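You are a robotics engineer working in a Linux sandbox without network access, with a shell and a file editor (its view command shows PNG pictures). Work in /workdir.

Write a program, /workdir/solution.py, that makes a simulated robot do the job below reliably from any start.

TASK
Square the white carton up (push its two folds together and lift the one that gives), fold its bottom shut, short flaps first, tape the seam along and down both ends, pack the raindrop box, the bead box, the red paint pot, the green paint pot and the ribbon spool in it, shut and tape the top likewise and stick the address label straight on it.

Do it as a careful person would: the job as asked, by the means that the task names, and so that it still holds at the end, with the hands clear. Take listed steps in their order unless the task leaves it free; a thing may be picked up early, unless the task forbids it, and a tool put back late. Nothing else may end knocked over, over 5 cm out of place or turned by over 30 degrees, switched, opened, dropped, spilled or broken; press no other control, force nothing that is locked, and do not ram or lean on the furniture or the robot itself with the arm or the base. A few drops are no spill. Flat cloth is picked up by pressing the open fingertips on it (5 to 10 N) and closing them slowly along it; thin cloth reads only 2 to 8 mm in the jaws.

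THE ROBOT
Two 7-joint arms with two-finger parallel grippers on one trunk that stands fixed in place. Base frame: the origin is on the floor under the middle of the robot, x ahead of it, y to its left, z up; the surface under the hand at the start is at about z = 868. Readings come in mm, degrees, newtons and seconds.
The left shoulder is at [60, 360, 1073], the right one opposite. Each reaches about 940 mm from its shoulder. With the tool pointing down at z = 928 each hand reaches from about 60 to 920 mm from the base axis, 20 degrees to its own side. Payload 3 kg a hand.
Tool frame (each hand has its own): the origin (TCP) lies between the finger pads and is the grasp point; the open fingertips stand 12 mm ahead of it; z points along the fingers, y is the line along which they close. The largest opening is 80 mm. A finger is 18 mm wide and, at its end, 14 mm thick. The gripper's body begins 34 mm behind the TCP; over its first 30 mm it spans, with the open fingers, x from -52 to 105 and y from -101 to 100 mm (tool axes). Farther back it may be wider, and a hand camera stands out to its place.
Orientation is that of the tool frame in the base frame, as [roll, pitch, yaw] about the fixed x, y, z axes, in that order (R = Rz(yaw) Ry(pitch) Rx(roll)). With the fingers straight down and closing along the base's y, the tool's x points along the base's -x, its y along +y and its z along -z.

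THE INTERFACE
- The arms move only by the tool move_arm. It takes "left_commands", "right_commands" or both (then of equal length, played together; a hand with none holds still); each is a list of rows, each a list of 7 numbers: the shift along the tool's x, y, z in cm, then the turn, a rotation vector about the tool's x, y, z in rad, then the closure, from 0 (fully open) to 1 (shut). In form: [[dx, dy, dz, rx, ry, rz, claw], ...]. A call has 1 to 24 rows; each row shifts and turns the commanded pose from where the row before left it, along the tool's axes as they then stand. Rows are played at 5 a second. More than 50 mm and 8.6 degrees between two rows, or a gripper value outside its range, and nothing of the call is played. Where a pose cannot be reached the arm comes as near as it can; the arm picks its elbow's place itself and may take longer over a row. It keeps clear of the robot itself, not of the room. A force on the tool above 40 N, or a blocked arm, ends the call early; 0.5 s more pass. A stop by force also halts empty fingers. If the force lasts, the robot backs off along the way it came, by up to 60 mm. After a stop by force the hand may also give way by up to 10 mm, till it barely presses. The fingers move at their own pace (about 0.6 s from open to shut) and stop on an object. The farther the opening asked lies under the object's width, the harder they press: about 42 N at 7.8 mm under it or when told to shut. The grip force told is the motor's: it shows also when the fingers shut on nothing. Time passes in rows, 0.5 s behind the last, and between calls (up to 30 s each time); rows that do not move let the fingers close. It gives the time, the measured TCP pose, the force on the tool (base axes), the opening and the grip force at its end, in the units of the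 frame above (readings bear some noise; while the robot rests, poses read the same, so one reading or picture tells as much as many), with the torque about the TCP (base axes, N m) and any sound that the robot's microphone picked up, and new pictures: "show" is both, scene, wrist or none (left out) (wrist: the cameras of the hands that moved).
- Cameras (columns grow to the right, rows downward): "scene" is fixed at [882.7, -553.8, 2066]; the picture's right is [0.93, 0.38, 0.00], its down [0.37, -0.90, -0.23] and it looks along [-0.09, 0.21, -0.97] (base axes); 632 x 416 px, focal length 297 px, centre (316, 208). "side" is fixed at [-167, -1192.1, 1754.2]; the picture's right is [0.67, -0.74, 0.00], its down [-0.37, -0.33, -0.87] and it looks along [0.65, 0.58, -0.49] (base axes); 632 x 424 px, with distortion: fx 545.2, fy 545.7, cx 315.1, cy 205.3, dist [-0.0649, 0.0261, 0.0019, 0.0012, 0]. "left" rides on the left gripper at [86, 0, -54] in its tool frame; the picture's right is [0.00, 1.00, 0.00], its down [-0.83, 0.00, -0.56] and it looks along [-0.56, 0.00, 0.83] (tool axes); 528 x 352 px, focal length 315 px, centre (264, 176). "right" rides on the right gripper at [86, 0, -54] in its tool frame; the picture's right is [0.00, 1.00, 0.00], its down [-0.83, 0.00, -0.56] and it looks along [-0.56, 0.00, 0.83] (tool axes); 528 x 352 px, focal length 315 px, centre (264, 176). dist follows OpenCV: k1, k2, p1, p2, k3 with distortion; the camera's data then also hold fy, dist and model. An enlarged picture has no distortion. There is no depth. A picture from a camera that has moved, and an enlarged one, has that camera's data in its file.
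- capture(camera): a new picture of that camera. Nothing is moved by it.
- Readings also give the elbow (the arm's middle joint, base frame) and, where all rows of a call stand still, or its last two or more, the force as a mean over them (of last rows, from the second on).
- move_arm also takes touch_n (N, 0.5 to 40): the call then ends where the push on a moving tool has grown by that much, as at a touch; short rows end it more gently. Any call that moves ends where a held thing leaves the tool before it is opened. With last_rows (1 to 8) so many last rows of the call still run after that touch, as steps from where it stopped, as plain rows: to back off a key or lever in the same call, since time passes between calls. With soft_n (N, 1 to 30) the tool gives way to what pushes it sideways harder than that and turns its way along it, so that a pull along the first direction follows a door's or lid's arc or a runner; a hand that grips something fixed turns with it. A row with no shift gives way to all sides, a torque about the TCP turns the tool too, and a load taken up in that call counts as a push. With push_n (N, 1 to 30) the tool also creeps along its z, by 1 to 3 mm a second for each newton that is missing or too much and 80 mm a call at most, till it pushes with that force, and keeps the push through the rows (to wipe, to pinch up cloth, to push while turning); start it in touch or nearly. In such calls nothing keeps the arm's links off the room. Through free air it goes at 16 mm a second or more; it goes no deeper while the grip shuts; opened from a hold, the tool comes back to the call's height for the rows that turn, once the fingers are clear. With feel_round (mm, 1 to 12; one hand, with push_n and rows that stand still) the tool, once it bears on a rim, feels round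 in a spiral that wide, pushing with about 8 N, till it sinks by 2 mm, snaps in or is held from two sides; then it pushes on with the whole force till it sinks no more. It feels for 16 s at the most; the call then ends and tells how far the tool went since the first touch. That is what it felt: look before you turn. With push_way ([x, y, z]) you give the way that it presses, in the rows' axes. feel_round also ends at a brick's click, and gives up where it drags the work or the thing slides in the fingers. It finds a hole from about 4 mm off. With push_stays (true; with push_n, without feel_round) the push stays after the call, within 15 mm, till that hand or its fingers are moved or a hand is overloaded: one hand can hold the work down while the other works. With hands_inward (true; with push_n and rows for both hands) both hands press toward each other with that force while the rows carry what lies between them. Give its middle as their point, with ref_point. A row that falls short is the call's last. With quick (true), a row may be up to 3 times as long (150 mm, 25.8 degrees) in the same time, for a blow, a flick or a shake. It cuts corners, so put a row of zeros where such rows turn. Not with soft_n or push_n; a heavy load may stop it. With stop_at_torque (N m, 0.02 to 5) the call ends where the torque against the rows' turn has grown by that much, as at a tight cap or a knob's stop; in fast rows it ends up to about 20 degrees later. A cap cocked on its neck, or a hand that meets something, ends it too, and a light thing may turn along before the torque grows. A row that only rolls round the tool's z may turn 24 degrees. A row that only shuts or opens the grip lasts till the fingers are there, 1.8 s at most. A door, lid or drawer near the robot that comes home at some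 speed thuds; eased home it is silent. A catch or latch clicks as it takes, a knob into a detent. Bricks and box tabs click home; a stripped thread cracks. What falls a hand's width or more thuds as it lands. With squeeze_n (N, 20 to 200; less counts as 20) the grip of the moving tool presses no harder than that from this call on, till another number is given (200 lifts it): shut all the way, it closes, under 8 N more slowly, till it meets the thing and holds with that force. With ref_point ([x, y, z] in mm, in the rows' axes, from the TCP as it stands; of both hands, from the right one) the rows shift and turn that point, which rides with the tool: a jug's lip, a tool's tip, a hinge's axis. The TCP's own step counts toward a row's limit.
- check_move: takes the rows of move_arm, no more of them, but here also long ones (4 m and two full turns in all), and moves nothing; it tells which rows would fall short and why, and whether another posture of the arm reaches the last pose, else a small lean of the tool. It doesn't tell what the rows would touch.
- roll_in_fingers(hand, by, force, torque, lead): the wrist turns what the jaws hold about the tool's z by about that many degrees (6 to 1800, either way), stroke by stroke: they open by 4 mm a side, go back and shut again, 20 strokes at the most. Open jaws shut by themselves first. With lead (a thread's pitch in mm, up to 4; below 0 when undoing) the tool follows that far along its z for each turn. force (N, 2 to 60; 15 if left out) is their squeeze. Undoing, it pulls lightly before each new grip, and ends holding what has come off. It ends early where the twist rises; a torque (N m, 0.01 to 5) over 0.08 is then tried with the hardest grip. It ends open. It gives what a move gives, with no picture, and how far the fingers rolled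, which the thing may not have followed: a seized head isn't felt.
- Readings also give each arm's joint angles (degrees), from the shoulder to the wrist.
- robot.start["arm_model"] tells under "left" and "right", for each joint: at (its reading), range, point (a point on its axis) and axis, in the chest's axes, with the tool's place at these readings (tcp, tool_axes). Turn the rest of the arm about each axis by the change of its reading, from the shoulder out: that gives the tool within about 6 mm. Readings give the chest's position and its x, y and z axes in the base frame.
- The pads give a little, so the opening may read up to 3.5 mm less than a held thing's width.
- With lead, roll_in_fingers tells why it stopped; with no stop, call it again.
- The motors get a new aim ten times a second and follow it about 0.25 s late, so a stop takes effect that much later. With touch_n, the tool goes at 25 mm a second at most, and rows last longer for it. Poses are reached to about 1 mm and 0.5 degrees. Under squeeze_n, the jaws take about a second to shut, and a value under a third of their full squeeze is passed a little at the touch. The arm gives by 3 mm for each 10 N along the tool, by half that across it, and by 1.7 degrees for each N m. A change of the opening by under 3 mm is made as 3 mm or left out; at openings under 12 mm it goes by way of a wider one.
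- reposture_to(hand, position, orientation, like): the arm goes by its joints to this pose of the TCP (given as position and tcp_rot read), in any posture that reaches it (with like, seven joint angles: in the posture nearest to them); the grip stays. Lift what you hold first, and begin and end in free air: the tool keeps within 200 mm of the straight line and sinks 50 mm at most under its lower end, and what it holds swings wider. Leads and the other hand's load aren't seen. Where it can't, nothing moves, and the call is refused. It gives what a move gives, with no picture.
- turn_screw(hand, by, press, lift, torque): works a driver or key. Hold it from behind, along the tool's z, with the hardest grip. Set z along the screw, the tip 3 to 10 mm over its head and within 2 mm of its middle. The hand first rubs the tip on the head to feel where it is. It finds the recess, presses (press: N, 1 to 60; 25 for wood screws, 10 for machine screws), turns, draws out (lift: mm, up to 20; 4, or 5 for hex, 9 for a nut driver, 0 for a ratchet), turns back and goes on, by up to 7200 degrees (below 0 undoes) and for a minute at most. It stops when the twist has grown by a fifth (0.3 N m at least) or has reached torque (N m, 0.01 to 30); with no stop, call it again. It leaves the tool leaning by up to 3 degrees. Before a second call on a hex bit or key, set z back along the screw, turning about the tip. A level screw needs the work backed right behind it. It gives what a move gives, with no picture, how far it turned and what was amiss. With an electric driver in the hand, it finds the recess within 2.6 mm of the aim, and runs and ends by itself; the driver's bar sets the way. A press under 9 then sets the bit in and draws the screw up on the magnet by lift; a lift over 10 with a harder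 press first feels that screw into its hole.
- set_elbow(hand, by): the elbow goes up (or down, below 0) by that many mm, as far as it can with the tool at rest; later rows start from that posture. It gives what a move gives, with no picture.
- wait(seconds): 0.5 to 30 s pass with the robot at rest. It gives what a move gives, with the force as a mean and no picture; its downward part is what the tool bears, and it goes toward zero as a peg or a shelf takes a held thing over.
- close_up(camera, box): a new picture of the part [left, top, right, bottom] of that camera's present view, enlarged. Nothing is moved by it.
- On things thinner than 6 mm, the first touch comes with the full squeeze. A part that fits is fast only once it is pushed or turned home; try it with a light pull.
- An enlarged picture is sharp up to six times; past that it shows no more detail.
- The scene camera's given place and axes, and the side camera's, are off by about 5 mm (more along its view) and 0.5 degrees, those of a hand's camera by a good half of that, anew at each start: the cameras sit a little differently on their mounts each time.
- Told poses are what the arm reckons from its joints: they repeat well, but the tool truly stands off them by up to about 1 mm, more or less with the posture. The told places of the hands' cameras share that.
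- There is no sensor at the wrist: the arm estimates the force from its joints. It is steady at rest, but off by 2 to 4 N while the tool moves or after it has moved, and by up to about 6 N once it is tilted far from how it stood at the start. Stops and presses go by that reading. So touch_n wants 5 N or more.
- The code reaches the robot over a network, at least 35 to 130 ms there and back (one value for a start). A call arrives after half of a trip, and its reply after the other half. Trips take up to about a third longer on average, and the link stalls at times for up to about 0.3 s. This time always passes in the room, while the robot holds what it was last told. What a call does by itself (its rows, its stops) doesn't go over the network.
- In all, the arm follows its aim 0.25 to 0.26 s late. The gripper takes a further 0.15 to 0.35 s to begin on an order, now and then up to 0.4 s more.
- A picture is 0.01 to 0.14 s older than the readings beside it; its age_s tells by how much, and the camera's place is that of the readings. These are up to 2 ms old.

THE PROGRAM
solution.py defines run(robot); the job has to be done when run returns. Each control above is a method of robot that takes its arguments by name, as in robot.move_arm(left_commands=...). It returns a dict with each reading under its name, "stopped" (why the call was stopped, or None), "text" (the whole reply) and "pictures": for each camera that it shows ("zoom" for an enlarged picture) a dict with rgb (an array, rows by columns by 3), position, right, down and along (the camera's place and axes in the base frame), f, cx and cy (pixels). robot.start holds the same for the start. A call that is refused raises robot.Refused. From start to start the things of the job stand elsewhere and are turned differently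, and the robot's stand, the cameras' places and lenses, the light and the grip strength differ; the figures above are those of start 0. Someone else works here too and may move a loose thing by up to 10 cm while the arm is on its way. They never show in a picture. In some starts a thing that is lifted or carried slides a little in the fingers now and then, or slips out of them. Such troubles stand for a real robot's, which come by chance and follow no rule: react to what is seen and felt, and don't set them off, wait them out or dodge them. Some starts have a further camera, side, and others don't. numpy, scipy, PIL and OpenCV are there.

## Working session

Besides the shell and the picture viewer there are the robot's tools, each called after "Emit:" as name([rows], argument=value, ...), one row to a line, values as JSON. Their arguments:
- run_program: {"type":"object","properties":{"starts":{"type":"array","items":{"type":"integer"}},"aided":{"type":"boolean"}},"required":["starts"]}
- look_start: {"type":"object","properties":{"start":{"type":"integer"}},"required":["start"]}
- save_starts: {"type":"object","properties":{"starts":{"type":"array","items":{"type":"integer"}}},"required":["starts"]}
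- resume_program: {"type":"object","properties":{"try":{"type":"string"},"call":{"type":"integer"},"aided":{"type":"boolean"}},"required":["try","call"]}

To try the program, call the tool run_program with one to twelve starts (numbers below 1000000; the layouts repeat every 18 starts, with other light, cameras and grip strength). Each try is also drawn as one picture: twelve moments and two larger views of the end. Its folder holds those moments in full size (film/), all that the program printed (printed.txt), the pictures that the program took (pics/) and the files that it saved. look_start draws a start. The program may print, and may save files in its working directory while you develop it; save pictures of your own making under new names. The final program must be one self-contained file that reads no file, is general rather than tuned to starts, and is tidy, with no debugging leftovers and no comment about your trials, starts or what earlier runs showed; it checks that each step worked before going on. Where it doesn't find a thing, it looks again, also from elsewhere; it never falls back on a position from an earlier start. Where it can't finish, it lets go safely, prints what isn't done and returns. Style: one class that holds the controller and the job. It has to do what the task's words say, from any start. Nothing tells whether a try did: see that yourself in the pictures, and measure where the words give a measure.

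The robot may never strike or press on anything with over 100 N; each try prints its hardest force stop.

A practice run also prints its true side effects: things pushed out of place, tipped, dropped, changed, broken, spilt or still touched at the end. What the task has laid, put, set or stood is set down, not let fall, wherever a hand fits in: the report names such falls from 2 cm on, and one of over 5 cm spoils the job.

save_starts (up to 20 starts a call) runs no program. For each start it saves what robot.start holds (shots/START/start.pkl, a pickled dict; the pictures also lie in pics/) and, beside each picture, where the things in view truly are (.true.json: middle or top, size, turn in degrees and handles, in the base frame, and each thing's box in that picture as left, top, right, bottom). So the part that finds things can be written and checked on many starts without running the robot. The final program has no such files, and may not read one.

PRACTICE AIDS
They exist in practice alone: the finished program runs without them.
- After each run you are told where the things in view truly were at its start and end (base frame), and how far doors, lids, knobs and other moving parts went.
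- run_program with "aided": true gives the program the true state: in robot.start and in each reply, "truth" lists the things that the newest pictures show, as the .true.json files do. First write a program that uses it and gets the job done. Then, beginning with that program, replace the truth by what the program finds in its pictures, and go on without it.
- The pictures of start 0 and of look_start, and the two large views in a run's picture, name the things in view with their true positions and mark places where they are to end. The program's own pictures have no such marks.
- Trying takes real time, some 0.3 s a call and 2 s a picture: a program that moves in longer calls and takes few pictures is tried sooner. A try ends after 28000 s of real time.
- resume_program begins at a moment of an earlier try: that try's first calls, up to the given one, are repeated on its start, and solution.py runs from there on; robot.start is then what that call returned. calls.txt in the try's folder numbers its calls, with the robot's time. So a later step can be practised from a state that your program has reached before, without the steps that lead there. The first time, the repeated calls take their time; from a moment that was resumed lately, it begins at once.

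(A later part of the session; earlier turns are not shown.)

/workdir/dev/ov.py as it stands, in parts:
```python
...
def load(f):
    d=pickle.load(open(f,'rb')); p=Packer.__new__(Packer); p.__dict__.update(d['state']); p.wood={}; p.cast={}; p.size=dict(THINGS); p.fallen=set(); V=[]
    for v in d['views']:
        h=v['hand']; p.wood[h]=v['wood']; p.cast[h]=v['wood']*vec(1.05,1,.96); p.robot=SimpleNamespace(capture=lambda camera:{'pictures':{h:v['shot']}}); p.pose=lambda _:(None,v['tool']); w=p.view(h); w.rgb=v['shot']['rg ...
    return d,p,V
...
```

View /workdir/runs/141_start14009/film.png

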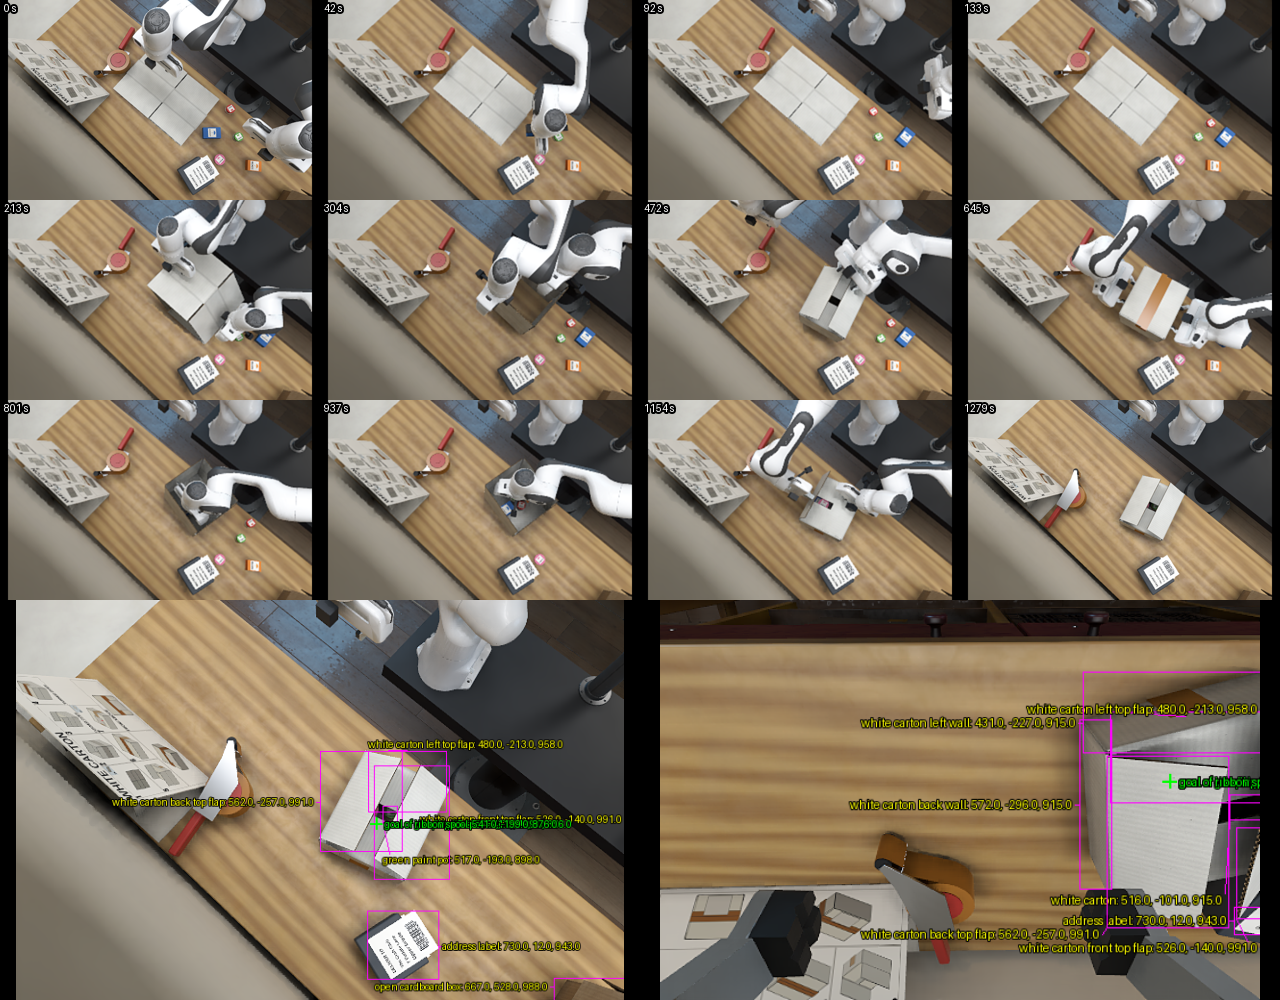

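```bash
cd /workdir; sed -n 558,770p dev/job.py; sed -n 85,122p dev/see.py; sed -n 205,345p dev/see.py
```

```text
                  right=flap("right", (75, 60), radius=60) + flap("right", [40], off=80))

    def press(self, **ways):
        """Goes through way points one by one, as far as the other arm allows, and gives up where a flap resists."""
        (hand, way), = ways.items()
        before = self.force(hand)
        for point in way:
            self.move(mm=8, **{hand: [point]})
            if self.reply["stopped"] or norm(self.force(hand) - before) > 22:
                raise Stuck("a flap is jammed")

    def fold_shut(self):
        self.place_carton(self.station, SPLAYED)
        steps = self.fold_short_flaps, self.fold_long_flaps
        for _ in range(3):
            if not self.attempt(*steps):
                self.withdraw()
            left, right = self.find_carton()[:2]
            if min(left, right) > 30:
                return
            if left > 30:
                steps = (self.fold_long_flaps,)
        raise Stuck("could not fold the flaps in")

    # ------------------------------------------------------------------ taping

    def hold_flaps(self):
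        """The left hand presses both long flaps flat at the seam's near end, leaning off the other arm's way."""
        R = turn(Z, -28) @ turn(Y, -30) @ down()
        self.must(left=[(vec(640, 80, 1210),)])     # with the arm stretched first, its elbow stays outside
        self.must(left=[self.at(-80, 0, 130, R, 80, back=TIP)] * 3)
        self.true_up("left")
        self.press(left=[self.at(-80, 0, z, R, opening, back=TIP)
                         for z, opening in ((57, 80), (38, 62), (18, 51), (5, 49))])
        if not self.feel("left", -Z, 12, 18, step=1):
            raise Stuck("the flaps were not felt")

    def take_gun(self):
        """Grips the handle with one finger slid up against the roll, which keeps the gun from twisting."""
        for _ in range(4):
            self.find_gun()
            self.reposture("right", *self.aim["right"], ELBOW_OUT)
            middle, yaw = self.gun
            nose = turn(Z, yaw) @ X
            p = middle + turn(Z, yaw) @ GUN_GRIP - 10 * nose
            self.must(right=self.swing("right", p + 110 * Z, yaw, 52) + [(p + 60 * Z, turn(Z, yaw) @ GUN_HAND)] * 3)
            if (self.stayed(self.gun, self.gun_shape, "red", "right")
                    and self.move(mm=15, options={"touch_n": 10}, right=[(p,)])):
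                self.jaws("right", GUN_HANDLE + 7)
                self.shift(mm=3, right=15 * nose)
                self.jaws("right", 0)
                if self.holds("right", GUN_HANDLE):
                    self.seated, self.sag = self.handle_width(), 0
                    return
                self.jaws("right", 52)
            self.shift(right=120 * Z)
        raise Stuck("could not pick up the tape gun")

    def check_gun(self):
        """Notes how far it has sagged in the jaws, which brings its handle nearer to the camera."""
        self.sag = 34 * math.log(self.handle_width() / self.seated)
        if abs(self.sag) > 6:
            raise Stuck("the tape gun has slipped in the jaws")

    def gun_tipping(self, place):
        """Way from lying to nearly upright with the nose on the bench; level, it would sag in the jaws."""
        middle, yaw = place
        start, end = middle + turn(Z, yaw) @ GUN_GRIP, vec(self.edge + 20, self.station[0][1] - 300, 0)
        way = []
        for k in np.linspace(0, 1, 9):
            G = turn(Z, yaw + (-5 - yaw) * k) @ turn(Y, 45 * k) @ turn(X, 60 * k)
            p = start + (end - start) * k
            p[2] = BENCH + (G @ (GUN_GRIP - GUN_TOE))[2]
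            way.append((p, G @ GUN_HAND))
        return way

    def roller_at(self, x, z, slope, y=0):
        """Way point that puts the gun's roller there; at slope 90 its nose points down.

        Beside the carton the gun is turned to the right, or its handle would meet the forearm."""
        s, c = sincos(slope)
        nose, roll = vec(c, 0, -s), vec(s, 0, c)
        G = turn(Z, (self.carton[1] + 5) * y / 270) @ np.column_stack([nose, roll, np.cross(nose, roll)])
        return self.at(*(vec(x, y, z) + G @ (GUN_GRIP - GUN_ROLLER)), G @ turn(Y, -self.sag) @ GUN_HAND, 0)

    def roll_on_end(self, end, first, last, slope):
        """Feels for an end wall and rolls along it, anew till the tape is heard to take on the first half.

        The gun gives in the jaws, so keeping it on the wall takes a growing lead."""
        lead = float(np.interp(self.reply["right_grip_force"], (22, 42), (15, 10))) * (1 if end > 0 else 0.7)
        for _ in range(4):
            self.must(mm=10, right=[self.roller_at(end * (ON_END + 9), first, slope)])
            gone = self.feel("right", turn(Z, self.carton[1]) @ X * -end, 5, 18) or 18
            way = [self.roller_at(end * (ON_END + 9 - gone - k * lead), first + k * (last - first), slope)
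                   for k in (0.55, 1)]
            self.heard = ""
            self.must(mm=8, right=way[:1])
            if "rip" in self.heard:
                self.must(mm=8, right=way[1:])
                return
            self.must(mm=10, right=[self.roller_at(end * (ON_END + 9), (first + last) / 2, slope)])
        raise Stuck("the tape does not stick")

    def roll_on_top(self, stops, z, free):
        """Rolls along the seam with an even force; tells the roller's last height."""
        for x in stops:
            self.must(mm=10, right=[self.roller_at(x, z, 84)])
            z += 0.2 * float(np.clip(self.force("right")[2] - free[2] - ROLLING, -6, 6))
        return z

    def roll_over_edge(self, z):
        """Tips the gun back over the near edge, with the shoulder turned so that the handle passes it."""
        for x, slope in ((HALF_LONG, 84), (ON_END - 7, 62), (ON_END - 3, 40)):
            self.must(mm=10, deg=6, right=[self.roller_at(-x, z, slope)])
            shoulder, lean = self.joints("right")[:2]
            if shoulder < -20 and -11.5 < lean < 9 and abs(lean) > 2.5:     # the upper arm is nearly upright
                self.swivel("right", shoulder + 8)
        self.must(mm=10, deg=6, right=[self.roller_at(-ON_END - 8, 8, 30), self.roller_at(-ON_END - 9, -4, 27)])

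    def roll_tape(self):
        """Up the far end, along the seam, down the near end, and off."""
        far, near = ON_END, -ON_END
        self.must(mm=25, deg=5, right=self.gun_tipping(self.gun))
        for stop in ((-20, TOP_UPTURNED - 20 - self.top, 45, -270), (70, 30, 65, -150), (far + 10, 26, 72)):
            self.way_back.insert(0, self.roller_at(*stop))
            self.must(mm=25, deg=5, right=self.way_back[:1])
            self.check_gun()
        beside = self.way_back[1:]
        self.way_back.insert(0, self.roller_at(far + 10, 0, 78))
        self.must(mm=20, right=[self.way_back[0], self.roller_at(far + 10, -TAPE_END, 84),
                                self.roller_at(far + 9, -TAPE_END, 90)])
        free = self.force("right")
        self.roll_on_end(1, -TAPE_END, 0, 91)
        self.heard = ""
        self.must(mm=8, right=[self.roller_at(far, 2, 90), self.roller_at(far - 3, 20, 84)])
        self.way_back = [self.roller_at(40, 45, 80)] + beside
        self.check_gun()
        self.must(mm=8, right=[self.roller_at(HALF_LONG - 11, 20, 84)])
        gone = self.feel("right", -Z, ROLLING - 2, 16, step=1)
        if gone is None:
            raise Stuck("the tape gun did not meet the carton's top")
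        z = self.roll_on_top((HALF_LONG - 16, 85, 55, 20, -20), 20 - gone, free)
        self.shift(left=15 * Z, right=2 * Z)       # pressed at rest, the gun would creep round in the jaws
        self.must(left=[self.at(-90, 100, 50, turn(Y, -30) @ down(), 0),
                        self.on_long_flap("left", 90, 0, 20, off=20, tilt=40),
                        self.on_long_flap("left", 90, 0, 20, off=4, tilt=40)])
        self.feel("left", -Z, 18, 14)
        z = self.roll_on_top((-24, -55, -85, -HALF_LONG + 10), z, free)
        self.way_back = [self.roller_at(near - 105, -TAPE_END + 15, 78), self.roller_at(-200, -20, 70, y=-150),
                         self.roller_at(-90, -20, 45, y=-270)]
        self.roll_over_edge(z + 6)
        whole = "snap" not in self.heard
        self.roll_on_end(-1, -16, -TAPE_END, 27)
        self.must(mm=6, deg=4, right=[self.roller_at(near - 4, -TAPE_END, 30), self.roller_at(near - 5, -TAPE_END, 50)])
        self.must(mm=20, right=self.way_back[:1])
        if not whole:
            raise Stuck("the tape parted")

    def lay_gun(self, way):
        """Takes the gun along the way, as far as it stays in the jaws, and lets go where it bears."""
        for point in way:
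            if self.holds("right", GUN_HANDLE):
                self.move(mm=25, deg=5, options={"touch_n": 14} if point is way[-1] else None, right=[point])
        self.way_back = []
        self.move(right=[(None, None, 52)] * 4 + [(self.aim["right"][0] + 120 * Z,)])

    def tidy_gun(self, home):
        """Slides the gun to its place, if it has come to lie elsewhere."""
        for _ in range(3):
            self.find_gun()
            if norm(self.gun[0] - home[0]) < 22 and abs(self.gun[1] - home[1]) < 12:
                break
            self.take_gun()
            self.lay_gun(self.gun_tipping(home)[:1])
        self.park("right")

    def tape(self):
        """Tapes the seam and puts the gun back; if the gun slips out, it is picked up where it fell."""
        home = None
        for _ in range(5):
            if not self.attempt(self.fetch_carton):
                self.withdraw()
                self.find_carton()
            self.find_gun()
            done = self.attempt(self.hold_flaps)
            if done:
                self.take_gun()
                home = home or self.gun
                done = self.attempt(self.roll_tape)
                self.lay_gun(self.way_back + self.gun_tipping(home)[::-1])
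            self.move(left=[(self.aim["left"][0] + 80 * Z,)])
            self.flaps = ()
            self.find_carton()
            if done and self.tape_shows():
                self.tidy_gun(home)
                return
            self.flaps = AJAR
            self.find_carton()
        raise Stuck("could not tape the seam")
    def flat_shape(self, p):
        return [block(p, p[2], FLAT, BENCH + 3, BENCH + 10)]

    def gun_shape(self, p):
        """Its red hub and handle."""
        return [drum(p[:2] + (turn(Z, p[2]) @ GUN_ROLL)[:2], 36, BENCH + 53, BENCH + 54),
                block(p, p[2], (-152, -23, -25, -5), BENCH + 16, BENCH + 43)]

    def label_shape(self, p):
        return [block(p, p[2], LABEL, BENCH + LABEL_HEIGHT, BENCH + LABEL_HEIGHT)]

    def carton_shape(self, p):
        """After x, y, yaw and skew come the angles of the flaps that stand up: long ones first."""
        M = turn(Z, p[2]) @ np.column_stack([X, turn(Z, p[3]) @ Y, Z])
        solids = [block(0 * Z, 0, BODY, -self.top, 0)]
        for out, angle in zip((Y, -Y, X, -X), p[4:]):
            s, c = sincos(angle)
            reach, half = (LONG_HINGE, 114) if out[1] else (SHORT_HINGE, 98)
            solids.append(np.array([out * (reach - s * up + c * thick) + Z * (c * up + s * thick - 4 * abs(out[0]))
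                                    + vec(-out[1], out[0], 0) * along
                                    for up in (0, FLAP) for thick in (-1.8, 1.8) for along in (-half, half)]))
        return [solid @ M.T + (p[0], p[1], BENCH + self.top) for solid in solids]

    def see_flat(self, views):
        x, y = self.peak(views, ["white"], 10, 300, (self.edge, self.edge + 340, -800, 200))
        p = fit(self.floor_muted(views), {"white": 2}, self.flat_shape,
                [(x, y + dy, yaw) for dy in (40, 100, 160) for yaw in (-15, 0, 15)], (25, 25, 6))
        return (vec(p[0], p[1], BENCH), p[2]) if share(views, "white", self.flat_shape(p)) > 0.85 else None

    def see_gun(self, views):
        def by_hub(p):
            return vec(*(p[:2] - (turn(Z, p[2]) @ GUN_ROLL)[:2]), p[2])

        x, y = self.peak(views, ["red"], 53, 70, (self.edge, self.edge + 400, -950, -300))
        p = by_hub(fit(views, {"red": 2}, lambda p: self.gun_shape(by_hub(p)),
                       [(x, y, yaw) for yaw in range(-90, 91, 4)], (8, 8, 3)))
        return (vec(p[0], p[1], BENCH + 29), p[2]) if share(views, "red", self.gun_shape(p)) > 0.7 else None

            return None
        return (vec(p[0], p[1], BENCH), p[2]), (90 if near else 270) if lying else 180 * near

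    def stayed(self, place, shape, colour, *hands):
        """Whether a thing still lies under the hands that are about to take it."""
        views, before = [self.view(hand) for hand in hands], vec(*place[0][:2], place[1])
        p = fit(self.floor_muted(views), {colour: 2}, shape, [before], (8, 8, 3))
        return share(views, colour, shape(p)) > 0.6 and (abs(p - before) < (16, 12, 5)).all()

    def handle_width(self):
        """Of the tape gun in the right hand, in pixels, along the upper rows of that hand's picture."""
        view = self.view("right")
        red = ndimage.binary_closing((view.red + view.blue)[:30] > 0.25, np.ones((1, 9)))
        middle = round(view.centre[0])
        widths = red[:, middle:].cumprod(axis=1).sum(axis=1) + red[:, middle - 1::-1].cumprod(axis=1).sum(axis=1)
        return max(float(np.median(widths)), 1)

    def patch(self, xs, ys, zs):
        """A block in the carton's frame."""
        return [np.array([self.at(*corner) for corner in itertools.product(xs, ys, zs)])]

    def tape_shows(self):
        """All along the seam, on the near end, which the right hand's camera faces, and on the far one."""
        def on_end(end, views):
            return share(views, "tape", self.patch((end * HALF_LONG,), (-10, 10), (-42, -4))) > 0.7

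        pieces = [self.patch((x, x + 50), (-10, 10), (2,)) for x in (-100, -50, 0, 50)]
        if not (all(share(self.views, "tape", piece) > 0.7 for piece in pieces) and on_end(-1, self.views[1:])):
            return False
        behind = self.look(self.at(HALF_LONG + 50, 0, -25), 12, 175, right=self.carton[1] + 180)
        self.park("right")
        return on_end(1, behind)

    def label_shows(self):
        """Its print makes the flap's light uneven."""
        grid = np.array([[self.at(x, LABEL_PLACE + y, 2) for x in range(-50, 51, 2)] for y in range(-20, 40, 2)])
        return any(sample(view, view.light, grid).std() > 0.04 for view in self.views)

    def lies_inside(self, name):
        """Looks down into the open carton for a thing's colour, from where the hand is and then from all sides."""
        inside = self.patch((-110, 110), (-95, 95), (-self.top, -40))
        for yaw in (None, 90, -90):
            if yaw:
                self.travel("left", self.carton[0], self.carton[1] + yaw, 80)
            self.move(left=[(None,)] * 2)
            view = self.view("left")
            if cover([view], [shade(view, COLOURS[name])], inside)[0] > 150:
                return True
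        return False

    # ----------------------------------------------------------------- looking

    def look(self, target, pitch, distance, **azimuths):
        """Views of a point by the named hands, looking along their azimuths, `pitch` off the vertical."""
        ways = {}
        for hand, way in azimuths.items():
            M, (s, c) = turn(Z, way), sincos(pitch)
            R = M @ turn(Y, CAMERA_PITCH - pitch - 8) @ down()
            p = (target[hand] if isinstance(target, dict) else target) - distance * M @ vec(s, 0, -c) - R @ CAMERA
            ways[hand] = self.swing(hand, p, way, 80)[:-1] + [(p, R, 80)] * 3
        self.move(**ways)
        return [self.view(hand) for hand in azimuths]

    def search(self, what, see, target, pitch, distance, **azimuths):
        """Looks at where a thing was, then from farther off and from other sides."""
        both = HANDS if len(azimuths) > 1 else ()
        for farther, aside in ((0, 0), (120, 0), (120, 20), (120, -20)):
            self.park(*both)
            views = self.look(target, pitch, distance + farther,
                              **{hand: way + aside for hand, way in azimuths.items()})
            self.park(*both)
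            found = see(views)
            if found:
                return found
        raise Stuck(f"could not find the {what}")

    def survey(self):
        """Finds the bench's edge and everything on it, and where the cameras sit on the hands."""
        self.park(*HANDS)
        views = []
        for aside in (0, 170, -170):
            for x, y, pitch, distance, way in ((500, 0, 24, 480, 0), (700, 0, 44, 590, 0), (560, 130, 24, 500, 20)):
                targets = {"left": vec(x, 60 + y + aside, BENCH), "right": vec(x, -480 + y + aside, BENCH)}
                views += self.look(targets, pitch, distance, left=way, right=way)
            for hand in HANDS:
                own = [view for view in views if view.hand == hand]
                offset = self.mount_offset(hand, own)
                self.mount[hand] = self.mount[hand] + offset
                for view in own:
                    view.eye += view.tool @ offset
            self.edge = self.see_edge(views)
            self.left_end = self.see_left_end(views)
            self.flat, self.gun, self.label = self.see_flat(views), self.see_gun(views), self.see_label(views)
            region = (self.edge, self.edge + 450, -330, self.left_end)
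            self.things = {name: self.see_thing(name, views, region) for name in THINGS}
            places = {"carton": self.flat, "tape gun": self.gun, "label": self.label, **self.things}
            missing = [name for name, place in places.items() if place is None]
            if not missing:
                return
        raise Stuck("could not find the " + ", the ".join(missing))

    def find_flat(self):
        middle = self.flat[0] + turn(Z, self.flat[1]) @ vec(0, -100, 0)
        self.flat = self.search("flat carton", self.see_flat, middle, 34, 480, left=-50, right=45)

    def find_carton(self):
        """Tells the angles of its flaps."""
        for _ in range(3):
            before = self.carton[0]
            self.carton, self.skew, angles = self.search(
                "carton", self.see_carton, before + 60 * Z, 42, 500, left=-50, right=50)
            if norm(self.carton[0] - before) < 40:
                break
        return angles

    def find_gun(self):
        for _ in range(3):
            before, yaw = self.gun
            self.gun = self.search("tape gun", self.see_gun, before - turn(Z, yaw) @ X * 30, 22, 310, right=yaw)
            if norm(self.gun[0] - before) < 25:
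                return

    def find_label(self):
        self.label = self.search("label", self.see_label, self.label[0], 42, 340, left=azimuth("left", self.label[0]))

    def find_thing(self, name, hand):
        """Looks where it was, then along the bench."""
        self.park(*(other for other in HANDS if other != hand))
        self.rise(hand, BENCH + 125 if self.carton is None else OVER_FLAPS)
        for middle in [self.things[name][0]] + [vec(self.edge + 180, y, BENCH) for y in (200, -100)]:
            with contextlib.suppress(Stuck):
                self.things[name] = self.search(name, lambda views: self.see_thing(name, views, around(middle, 220)),
                                                middle, 30, 420, **{hand: azimuth(hand, middle)})
                return
        raise Stuck(f"could not find the {name}")
```

```bash
cd /workdir; python3 dev/sheet.py 141_start14009 4 'pics/8[0-4]*' 2>&1 | tail -3 || true; ls; cat dev/sheet.py
```

```text
/workdir/runs/141_start14009 (1896, 632)
__pycache__
dev
pics
runs
shots
solution.py
start0
summ.py
import sys,glob
from PIL import Image, ImageDraw
run=sorted(glob.glob('/workdir/runs/*'))[-1] if sys.argv[1]=='-' else glob.glob(f'/workdir/runs/{sys.argv[1]}*')[0]
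cols=int(sys.argv[2]); names=[]
for a in sys.argv[3:]: names+=sorted(glob.glob(f'{run}/{a}.png'))
w,h=(632,421) if cols<=3 else (474,316)
W=Image.new('RGB',(w*cols,h*((len(names)+cols-1)//cols)))
for i,n in enumerate(names):
    im=Image.open(n).convert('RGB'); 
    if im.size[0]>w: im=im.resize((w,int(im.size[1]*w/im.size[0])),Image.LANCZOS)
    ImageDraw.Draw(im).text((4,4),n.split('/')[-1],fill=(255,255,0)); W.paste(im,(w*(i%cols),h*(i//cols)))
if names: W.save('/workdir/pics/s.png'); print(run,W.size)
```

View /workdir/pics/s.png

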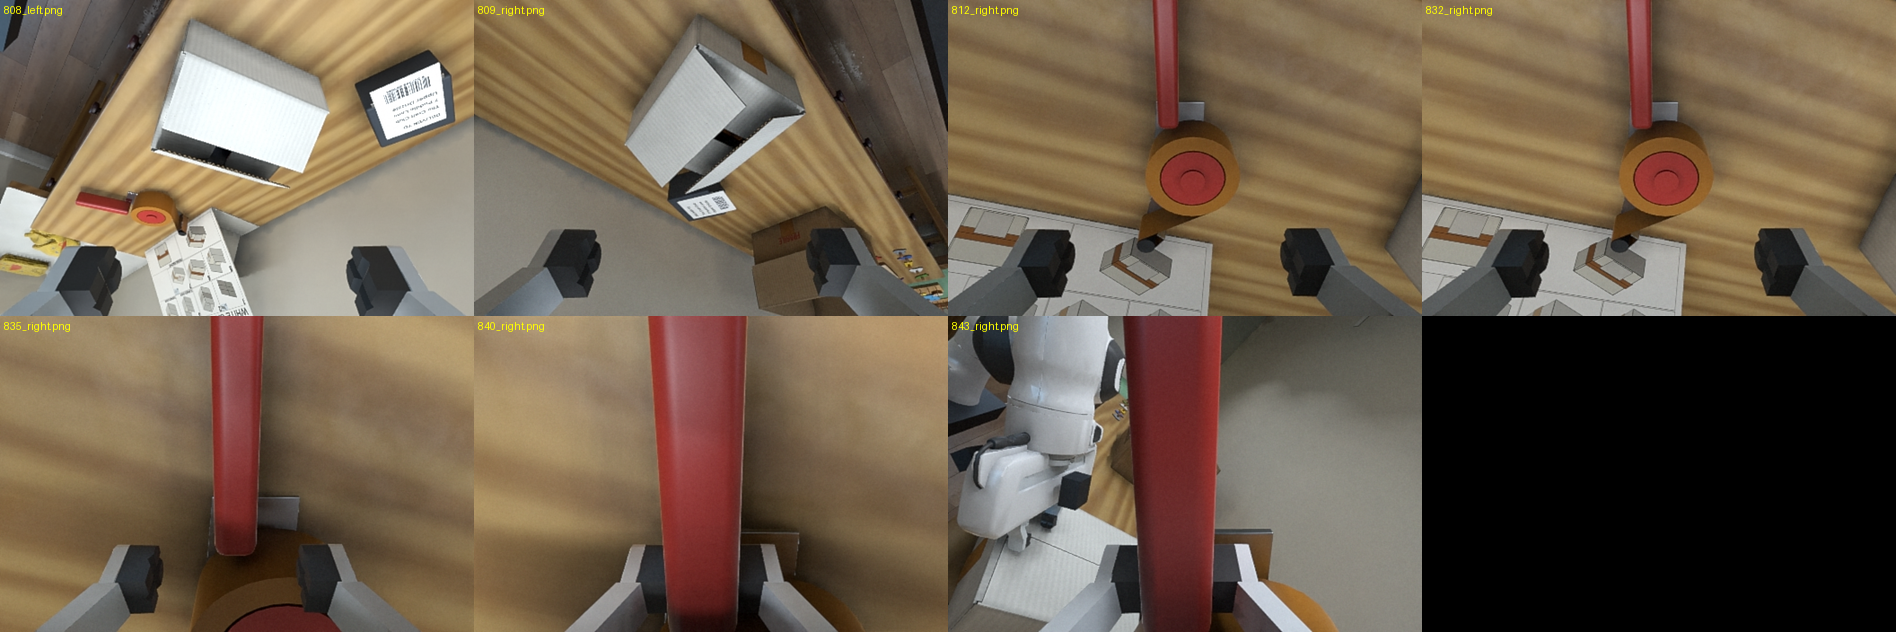

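```bash
cd /workdir; python3 - <<'E'
import json,glob
for n in ['812_right','832_right','835_right','840_right','843_right']:
    print(n, json.load(open(f'runs/141_start14009/pics/{n}.json')))
E
grep -l "held thing left\|gun has slipped" runs/1[0-4]*/printed.txt runs/08*/printed.txt runs/09*/printed.txt | while read f; do echo $f; cat $f | cut -c1-150; done | tail -90
```

```text
812_right {'position': [425.9, -672.5, 1183.1], 'right': [-0.2579, 0.9662, 0.0007], 'down': [0.8359, 0.2227, 0.5016], 'along': [0.4844, 0.13, -0.8651], 'f': 315.2, 'cx': 264.0, 'cy': 176.0, 'age_s': 0.043}
832_right {'position': [425.4, -672.1, 1183.4], 'right': [-0.2574, 0.9663, 0.0008], 'down': [0.8358, 0.2222, 0.5021], 'along': [0.485, 0.1299, -0.8649], 'f': 315.2, 'cx': 264.0, 'cy': 176.0, 'age_s': 0.027}
835_right {'position': [463.3, -679.9, 1031.6], 'right': [-0.261, 0.9654, -0.0007], 'down': [0.912, 0.2468, 0.3276], 'along': [0.3164, 0.0849, -0.9448], 'f': 315.2, 'cx': 264.0, 'cy': 176.0, 'age_s': 0.048}
840_right {'position': [478.2, -676.2, 972.2], 'right': [-0.2633, 0.9647, 0.0006], 'down': [0.9111, 0.2486, 0.3288], 'along': [0.3171, 0.0872, -0.9444], 'f': 315.2, 'cx': 264.0, 'cy': 176.0, 'age_s': 0.04}
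843_right {'position': [436.0, -527.4, 1234.1], 'right': [0.7065, -0.0605, 0.7052], 'down': [0.6354, -0.3845, -0.6696], 'along': [0.3116, 0.9212, -0.2331], 'f': 315.2, 'cx': 264.0, 'cy': 176.0, 'age_s': 0.046}
1627.9 make_room done None
1642.2 make_room ('ribbon spool', ('left',), True, True) {} {'ribbon spool': array([760., 121.])}
1642.2 drag ('left', array([739.52501358, 121.43434952, 894.        ]), 180, array([659.52501358, 121.43434952, 894.        ]), 180, 8) {} {'ribbon sp
1657.0 drag done None
1657.0 make_room done None
1671.3 make_room ('ribbon spool', ('left',), True, True) {} {'ribbon spool': array([760., 122.])}
1671.3 drag ('left', array([740.0938577 , 121.57870227, 894.        ]), 180, array([660.0938577 , 121.57870227, 894.        ]), 180, 8) {} {'ribbon sp
1686.9 drag done None
1686.9 make_room done None
Setback: could not pick up the ribbon spool
1699.8 place_carton ((array([ 586., -115.,  868.]), 88.25), (0, 0, 0, 0)) {} {'ribbon spool': array([680., 122.])}
1712.7 place_carton done None
1712.7 take ('ribbon spool', ('left',)) {'packing': True} {'ribbon spool': array([680., 122.])}
1725.2 make_room ('ribbon spool', ('left',), True, True) {} {'ribbon spool': array([761., 121.])}
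1725.2 drag ('left', array([740.55035555, 120.65367335, 894.        ]), 180, array([660.55035555, 120.65367335, 894.        ]), 180, 8) {} {'ribbon sp
1739.1 drag done None
1739.1 make_room done None
1753.4 make_room ('ribbon spool', ('left',), True, True) {} {'ribbon spool': array([761., 121.])}
1753.4 drag ('left', array([740.66023432, 121.4515292 , 894.        ]), 180, array([660.66023432, 121.4515292 , 894.        ]), 180, 8) {} {'ribbon sp
1767.5 drag done None
1767.5 make_room done None
1781.9 make_room ('ribbon spool', ('left',), True, True) {} {'ribbon spool': array([760., 121.])}
1781.9 drag ('left', array([739.60221957, 121.143893  , 894.        ]), 180, array([659.60221957, 121.143893  , 894.        ]), 180, 8) {} {'ribbon sp
1796.7 drag done None
1796.7 make_room done None
1810.9 make_room ('ribbon spool', ('left',), True, True) {} {'ribbon spool': array([759., 121.])}
1810.9 drag ('left', array([739.06968497, 121.33028483, 894.        ]), 180, array([659.06968497, 121.33028483, 894.        ]), 180, 8) {} {'ribbon sp
1825.0 drag done None
1825.0 make_room done None
1839.1 make_room ('ribbon spool', ('left',), True, True) {} {'ribbon spool': array([760., 121.])}
1839.1 drag ('left', array([739.77460221, 120.83428429, 894.        ]), 180, array([659.77460221, 120.83428429, 894.        ]), 180, 8) {} {'ribbon sp
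1853.2 drag done None
1853.2 make_room done None
Setback: could not pick up the ribbon spool
1866.3 place_carton ((array([ 586., -115.,  868.]), 88.25), (0, 0, 0, 0)) {} {'ribbon spool': array([680., 121.])}
1877.0 place_carton done None
1877.0 take ('ribbon spool', ('left',)) {'packing': True} {'ribbon spool': array([680., 121.])}
1887.9 make_room ('ribbon spool', ('left',), True, True) {} {'ribbon spool': array([760., 121.])}
1887.9 drag ('left', array([740.01186661, 121.20587383, 894.        ]), 180, array([660.01186661, 121.20587383, 894.        ]), 180, 8) {} {'ribbon sp
1902.1 drag done None
1902.1 make_room done None
1916.3 make_room ('ribbon spool', ('left',), True, True) {} {'ribbon spool': array([760., 121.])}
1916.3 drag ('left', array([740.13895571, 121.10700823, 894.        ]), 180, array([660.13895571, 121.10700823, 894.        ]), 180, 8) {} {'ribbon sp
1930.3 drag done None
1930.3 make_room done None
1944.4 make_room ('ribbon spool', ('left',), True, True) {} {'ribbon spool': array([760., 121.])}
1944.4 drag ('left', array([740.1057418 , 121.37531048, 894.        ]), 180, array([660.1057418 , 121.37531048, 894.        ]), 180, 8) {} {'ribbon sp
1959.8 drag done None
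1959.8 make_room done None
1974.1 make_room ('ribbon spool', ('left',), True, True) {} {'ribbon spool': array([760., 121.])}
1974.1 drag ('left', array([739.85373384, 121.33126813, 894.        ]), 180, array([659.85373384, 121.33126813, 894.        ]), 180, 8) {} {'ribbon sp
1988.0 drag done None
1988.0 make_room done None
2002.2 make_room ('ribbon spool', ('left',), True, True) {} {'ribbon spool': array([760., 121.])}
2002.2 drag ('left', array([740.22948033, 121.08943433, 894.        ]), 180, array([660.22948033, 121.08943433, 894.        ]), 180, 8) {} {'ribbon sp
2016.4 drag done None
2016.4 make_room done None
Setback: could not pick up the ribbon spool
2029.3 place_carton ((array([ 586., -115.,  868.]), 88.25), (0, 0, 0, 0)) {} {'ribbon spool': array([680., 121.])}
2040.2 place_carton done None
2040.2 take ('ribbon spool', ('left',)) {'packing': True} {'ribbon spool': array([680., 121.])}
2051.0 make_room ('ribbon spool', ('left',), True, True) {} {'ribbon spool': array([761., 122.])}
2051.0 drag ('left', array([740.56902367, 121.7177288 , 894.        ]), 180, array([660.56902367, 121.7177288 , 894.        ]), 180, 8) {} {'ribbon sp
2064.7 drag done None
2064.7 make_room done None
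2079.2 make_room ('ribbon spool', ('left',), True, True) {} {'ribbon spool': array([759., 121.])}
2079.2 drag ('left', array([739.41129596, 121.31938213, 894.        ]), 180, array([659.41129596, 121.31938213, 894.        ]), 180, 8) {} {'ribbon sp
2093.7 drag done None
2093.7 make_room done None
2108.1 make_room ('ribbon spool', ('left',), True, True) {} {'ribbon spool': array([760., 121.])}
2108.1 drag ('left', array([740.28207018, 120.82025451, 894.        ]), 180, array([660.28207018, 120.82025451, 894.        ]), 180, 8) {} {'ribbon sp
2122.1 drag done None
2122.1 make_room done None
2136.3 make_room ('ribbon spool', ('left',), True, True) {} {'ribbon spool': array([759., 121.])}
2136.3 drag ('left', array([739.09616416, 121.23447295, 894.        ]), 180, array([659.09616416, 121.23447295, 894.        ]), 180, 8) {} {'ribbon sp
2151.8 drag done None
2151.8 make_room done None
2166.2 make_room ('ribbon spool', ('left',), True, True) {} {'ribbon spool': array([760., 121.])}
2166.2 drag ('left', array([740.24495595, 121.48615547, 894.        ]), 180, array([660.24495595, 121.48615547, 894.        ]), 180, 8) {} {'ribbon sp
2180.3 drag done None
2180.3 make_room done None
Setback: could not pick up the ribbon spool
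2193.2 place_carton ((array([ 586., -115.,  868.]), 88.25), (0, 0, 0, 0)) {} {'ribbon spool': array([680., 121.])}
2205.3 place_carton done None
Setback: could not get the ribbon spool into the carton
ribbon spool False
runs/141_start14009/printed.txt
Setback: stopped in row 6 (right hand): the held thing left the tool; the commanded pose is now the measured one
Setback: could not find the tape gun
Not done: tape its top; stick the label on
```

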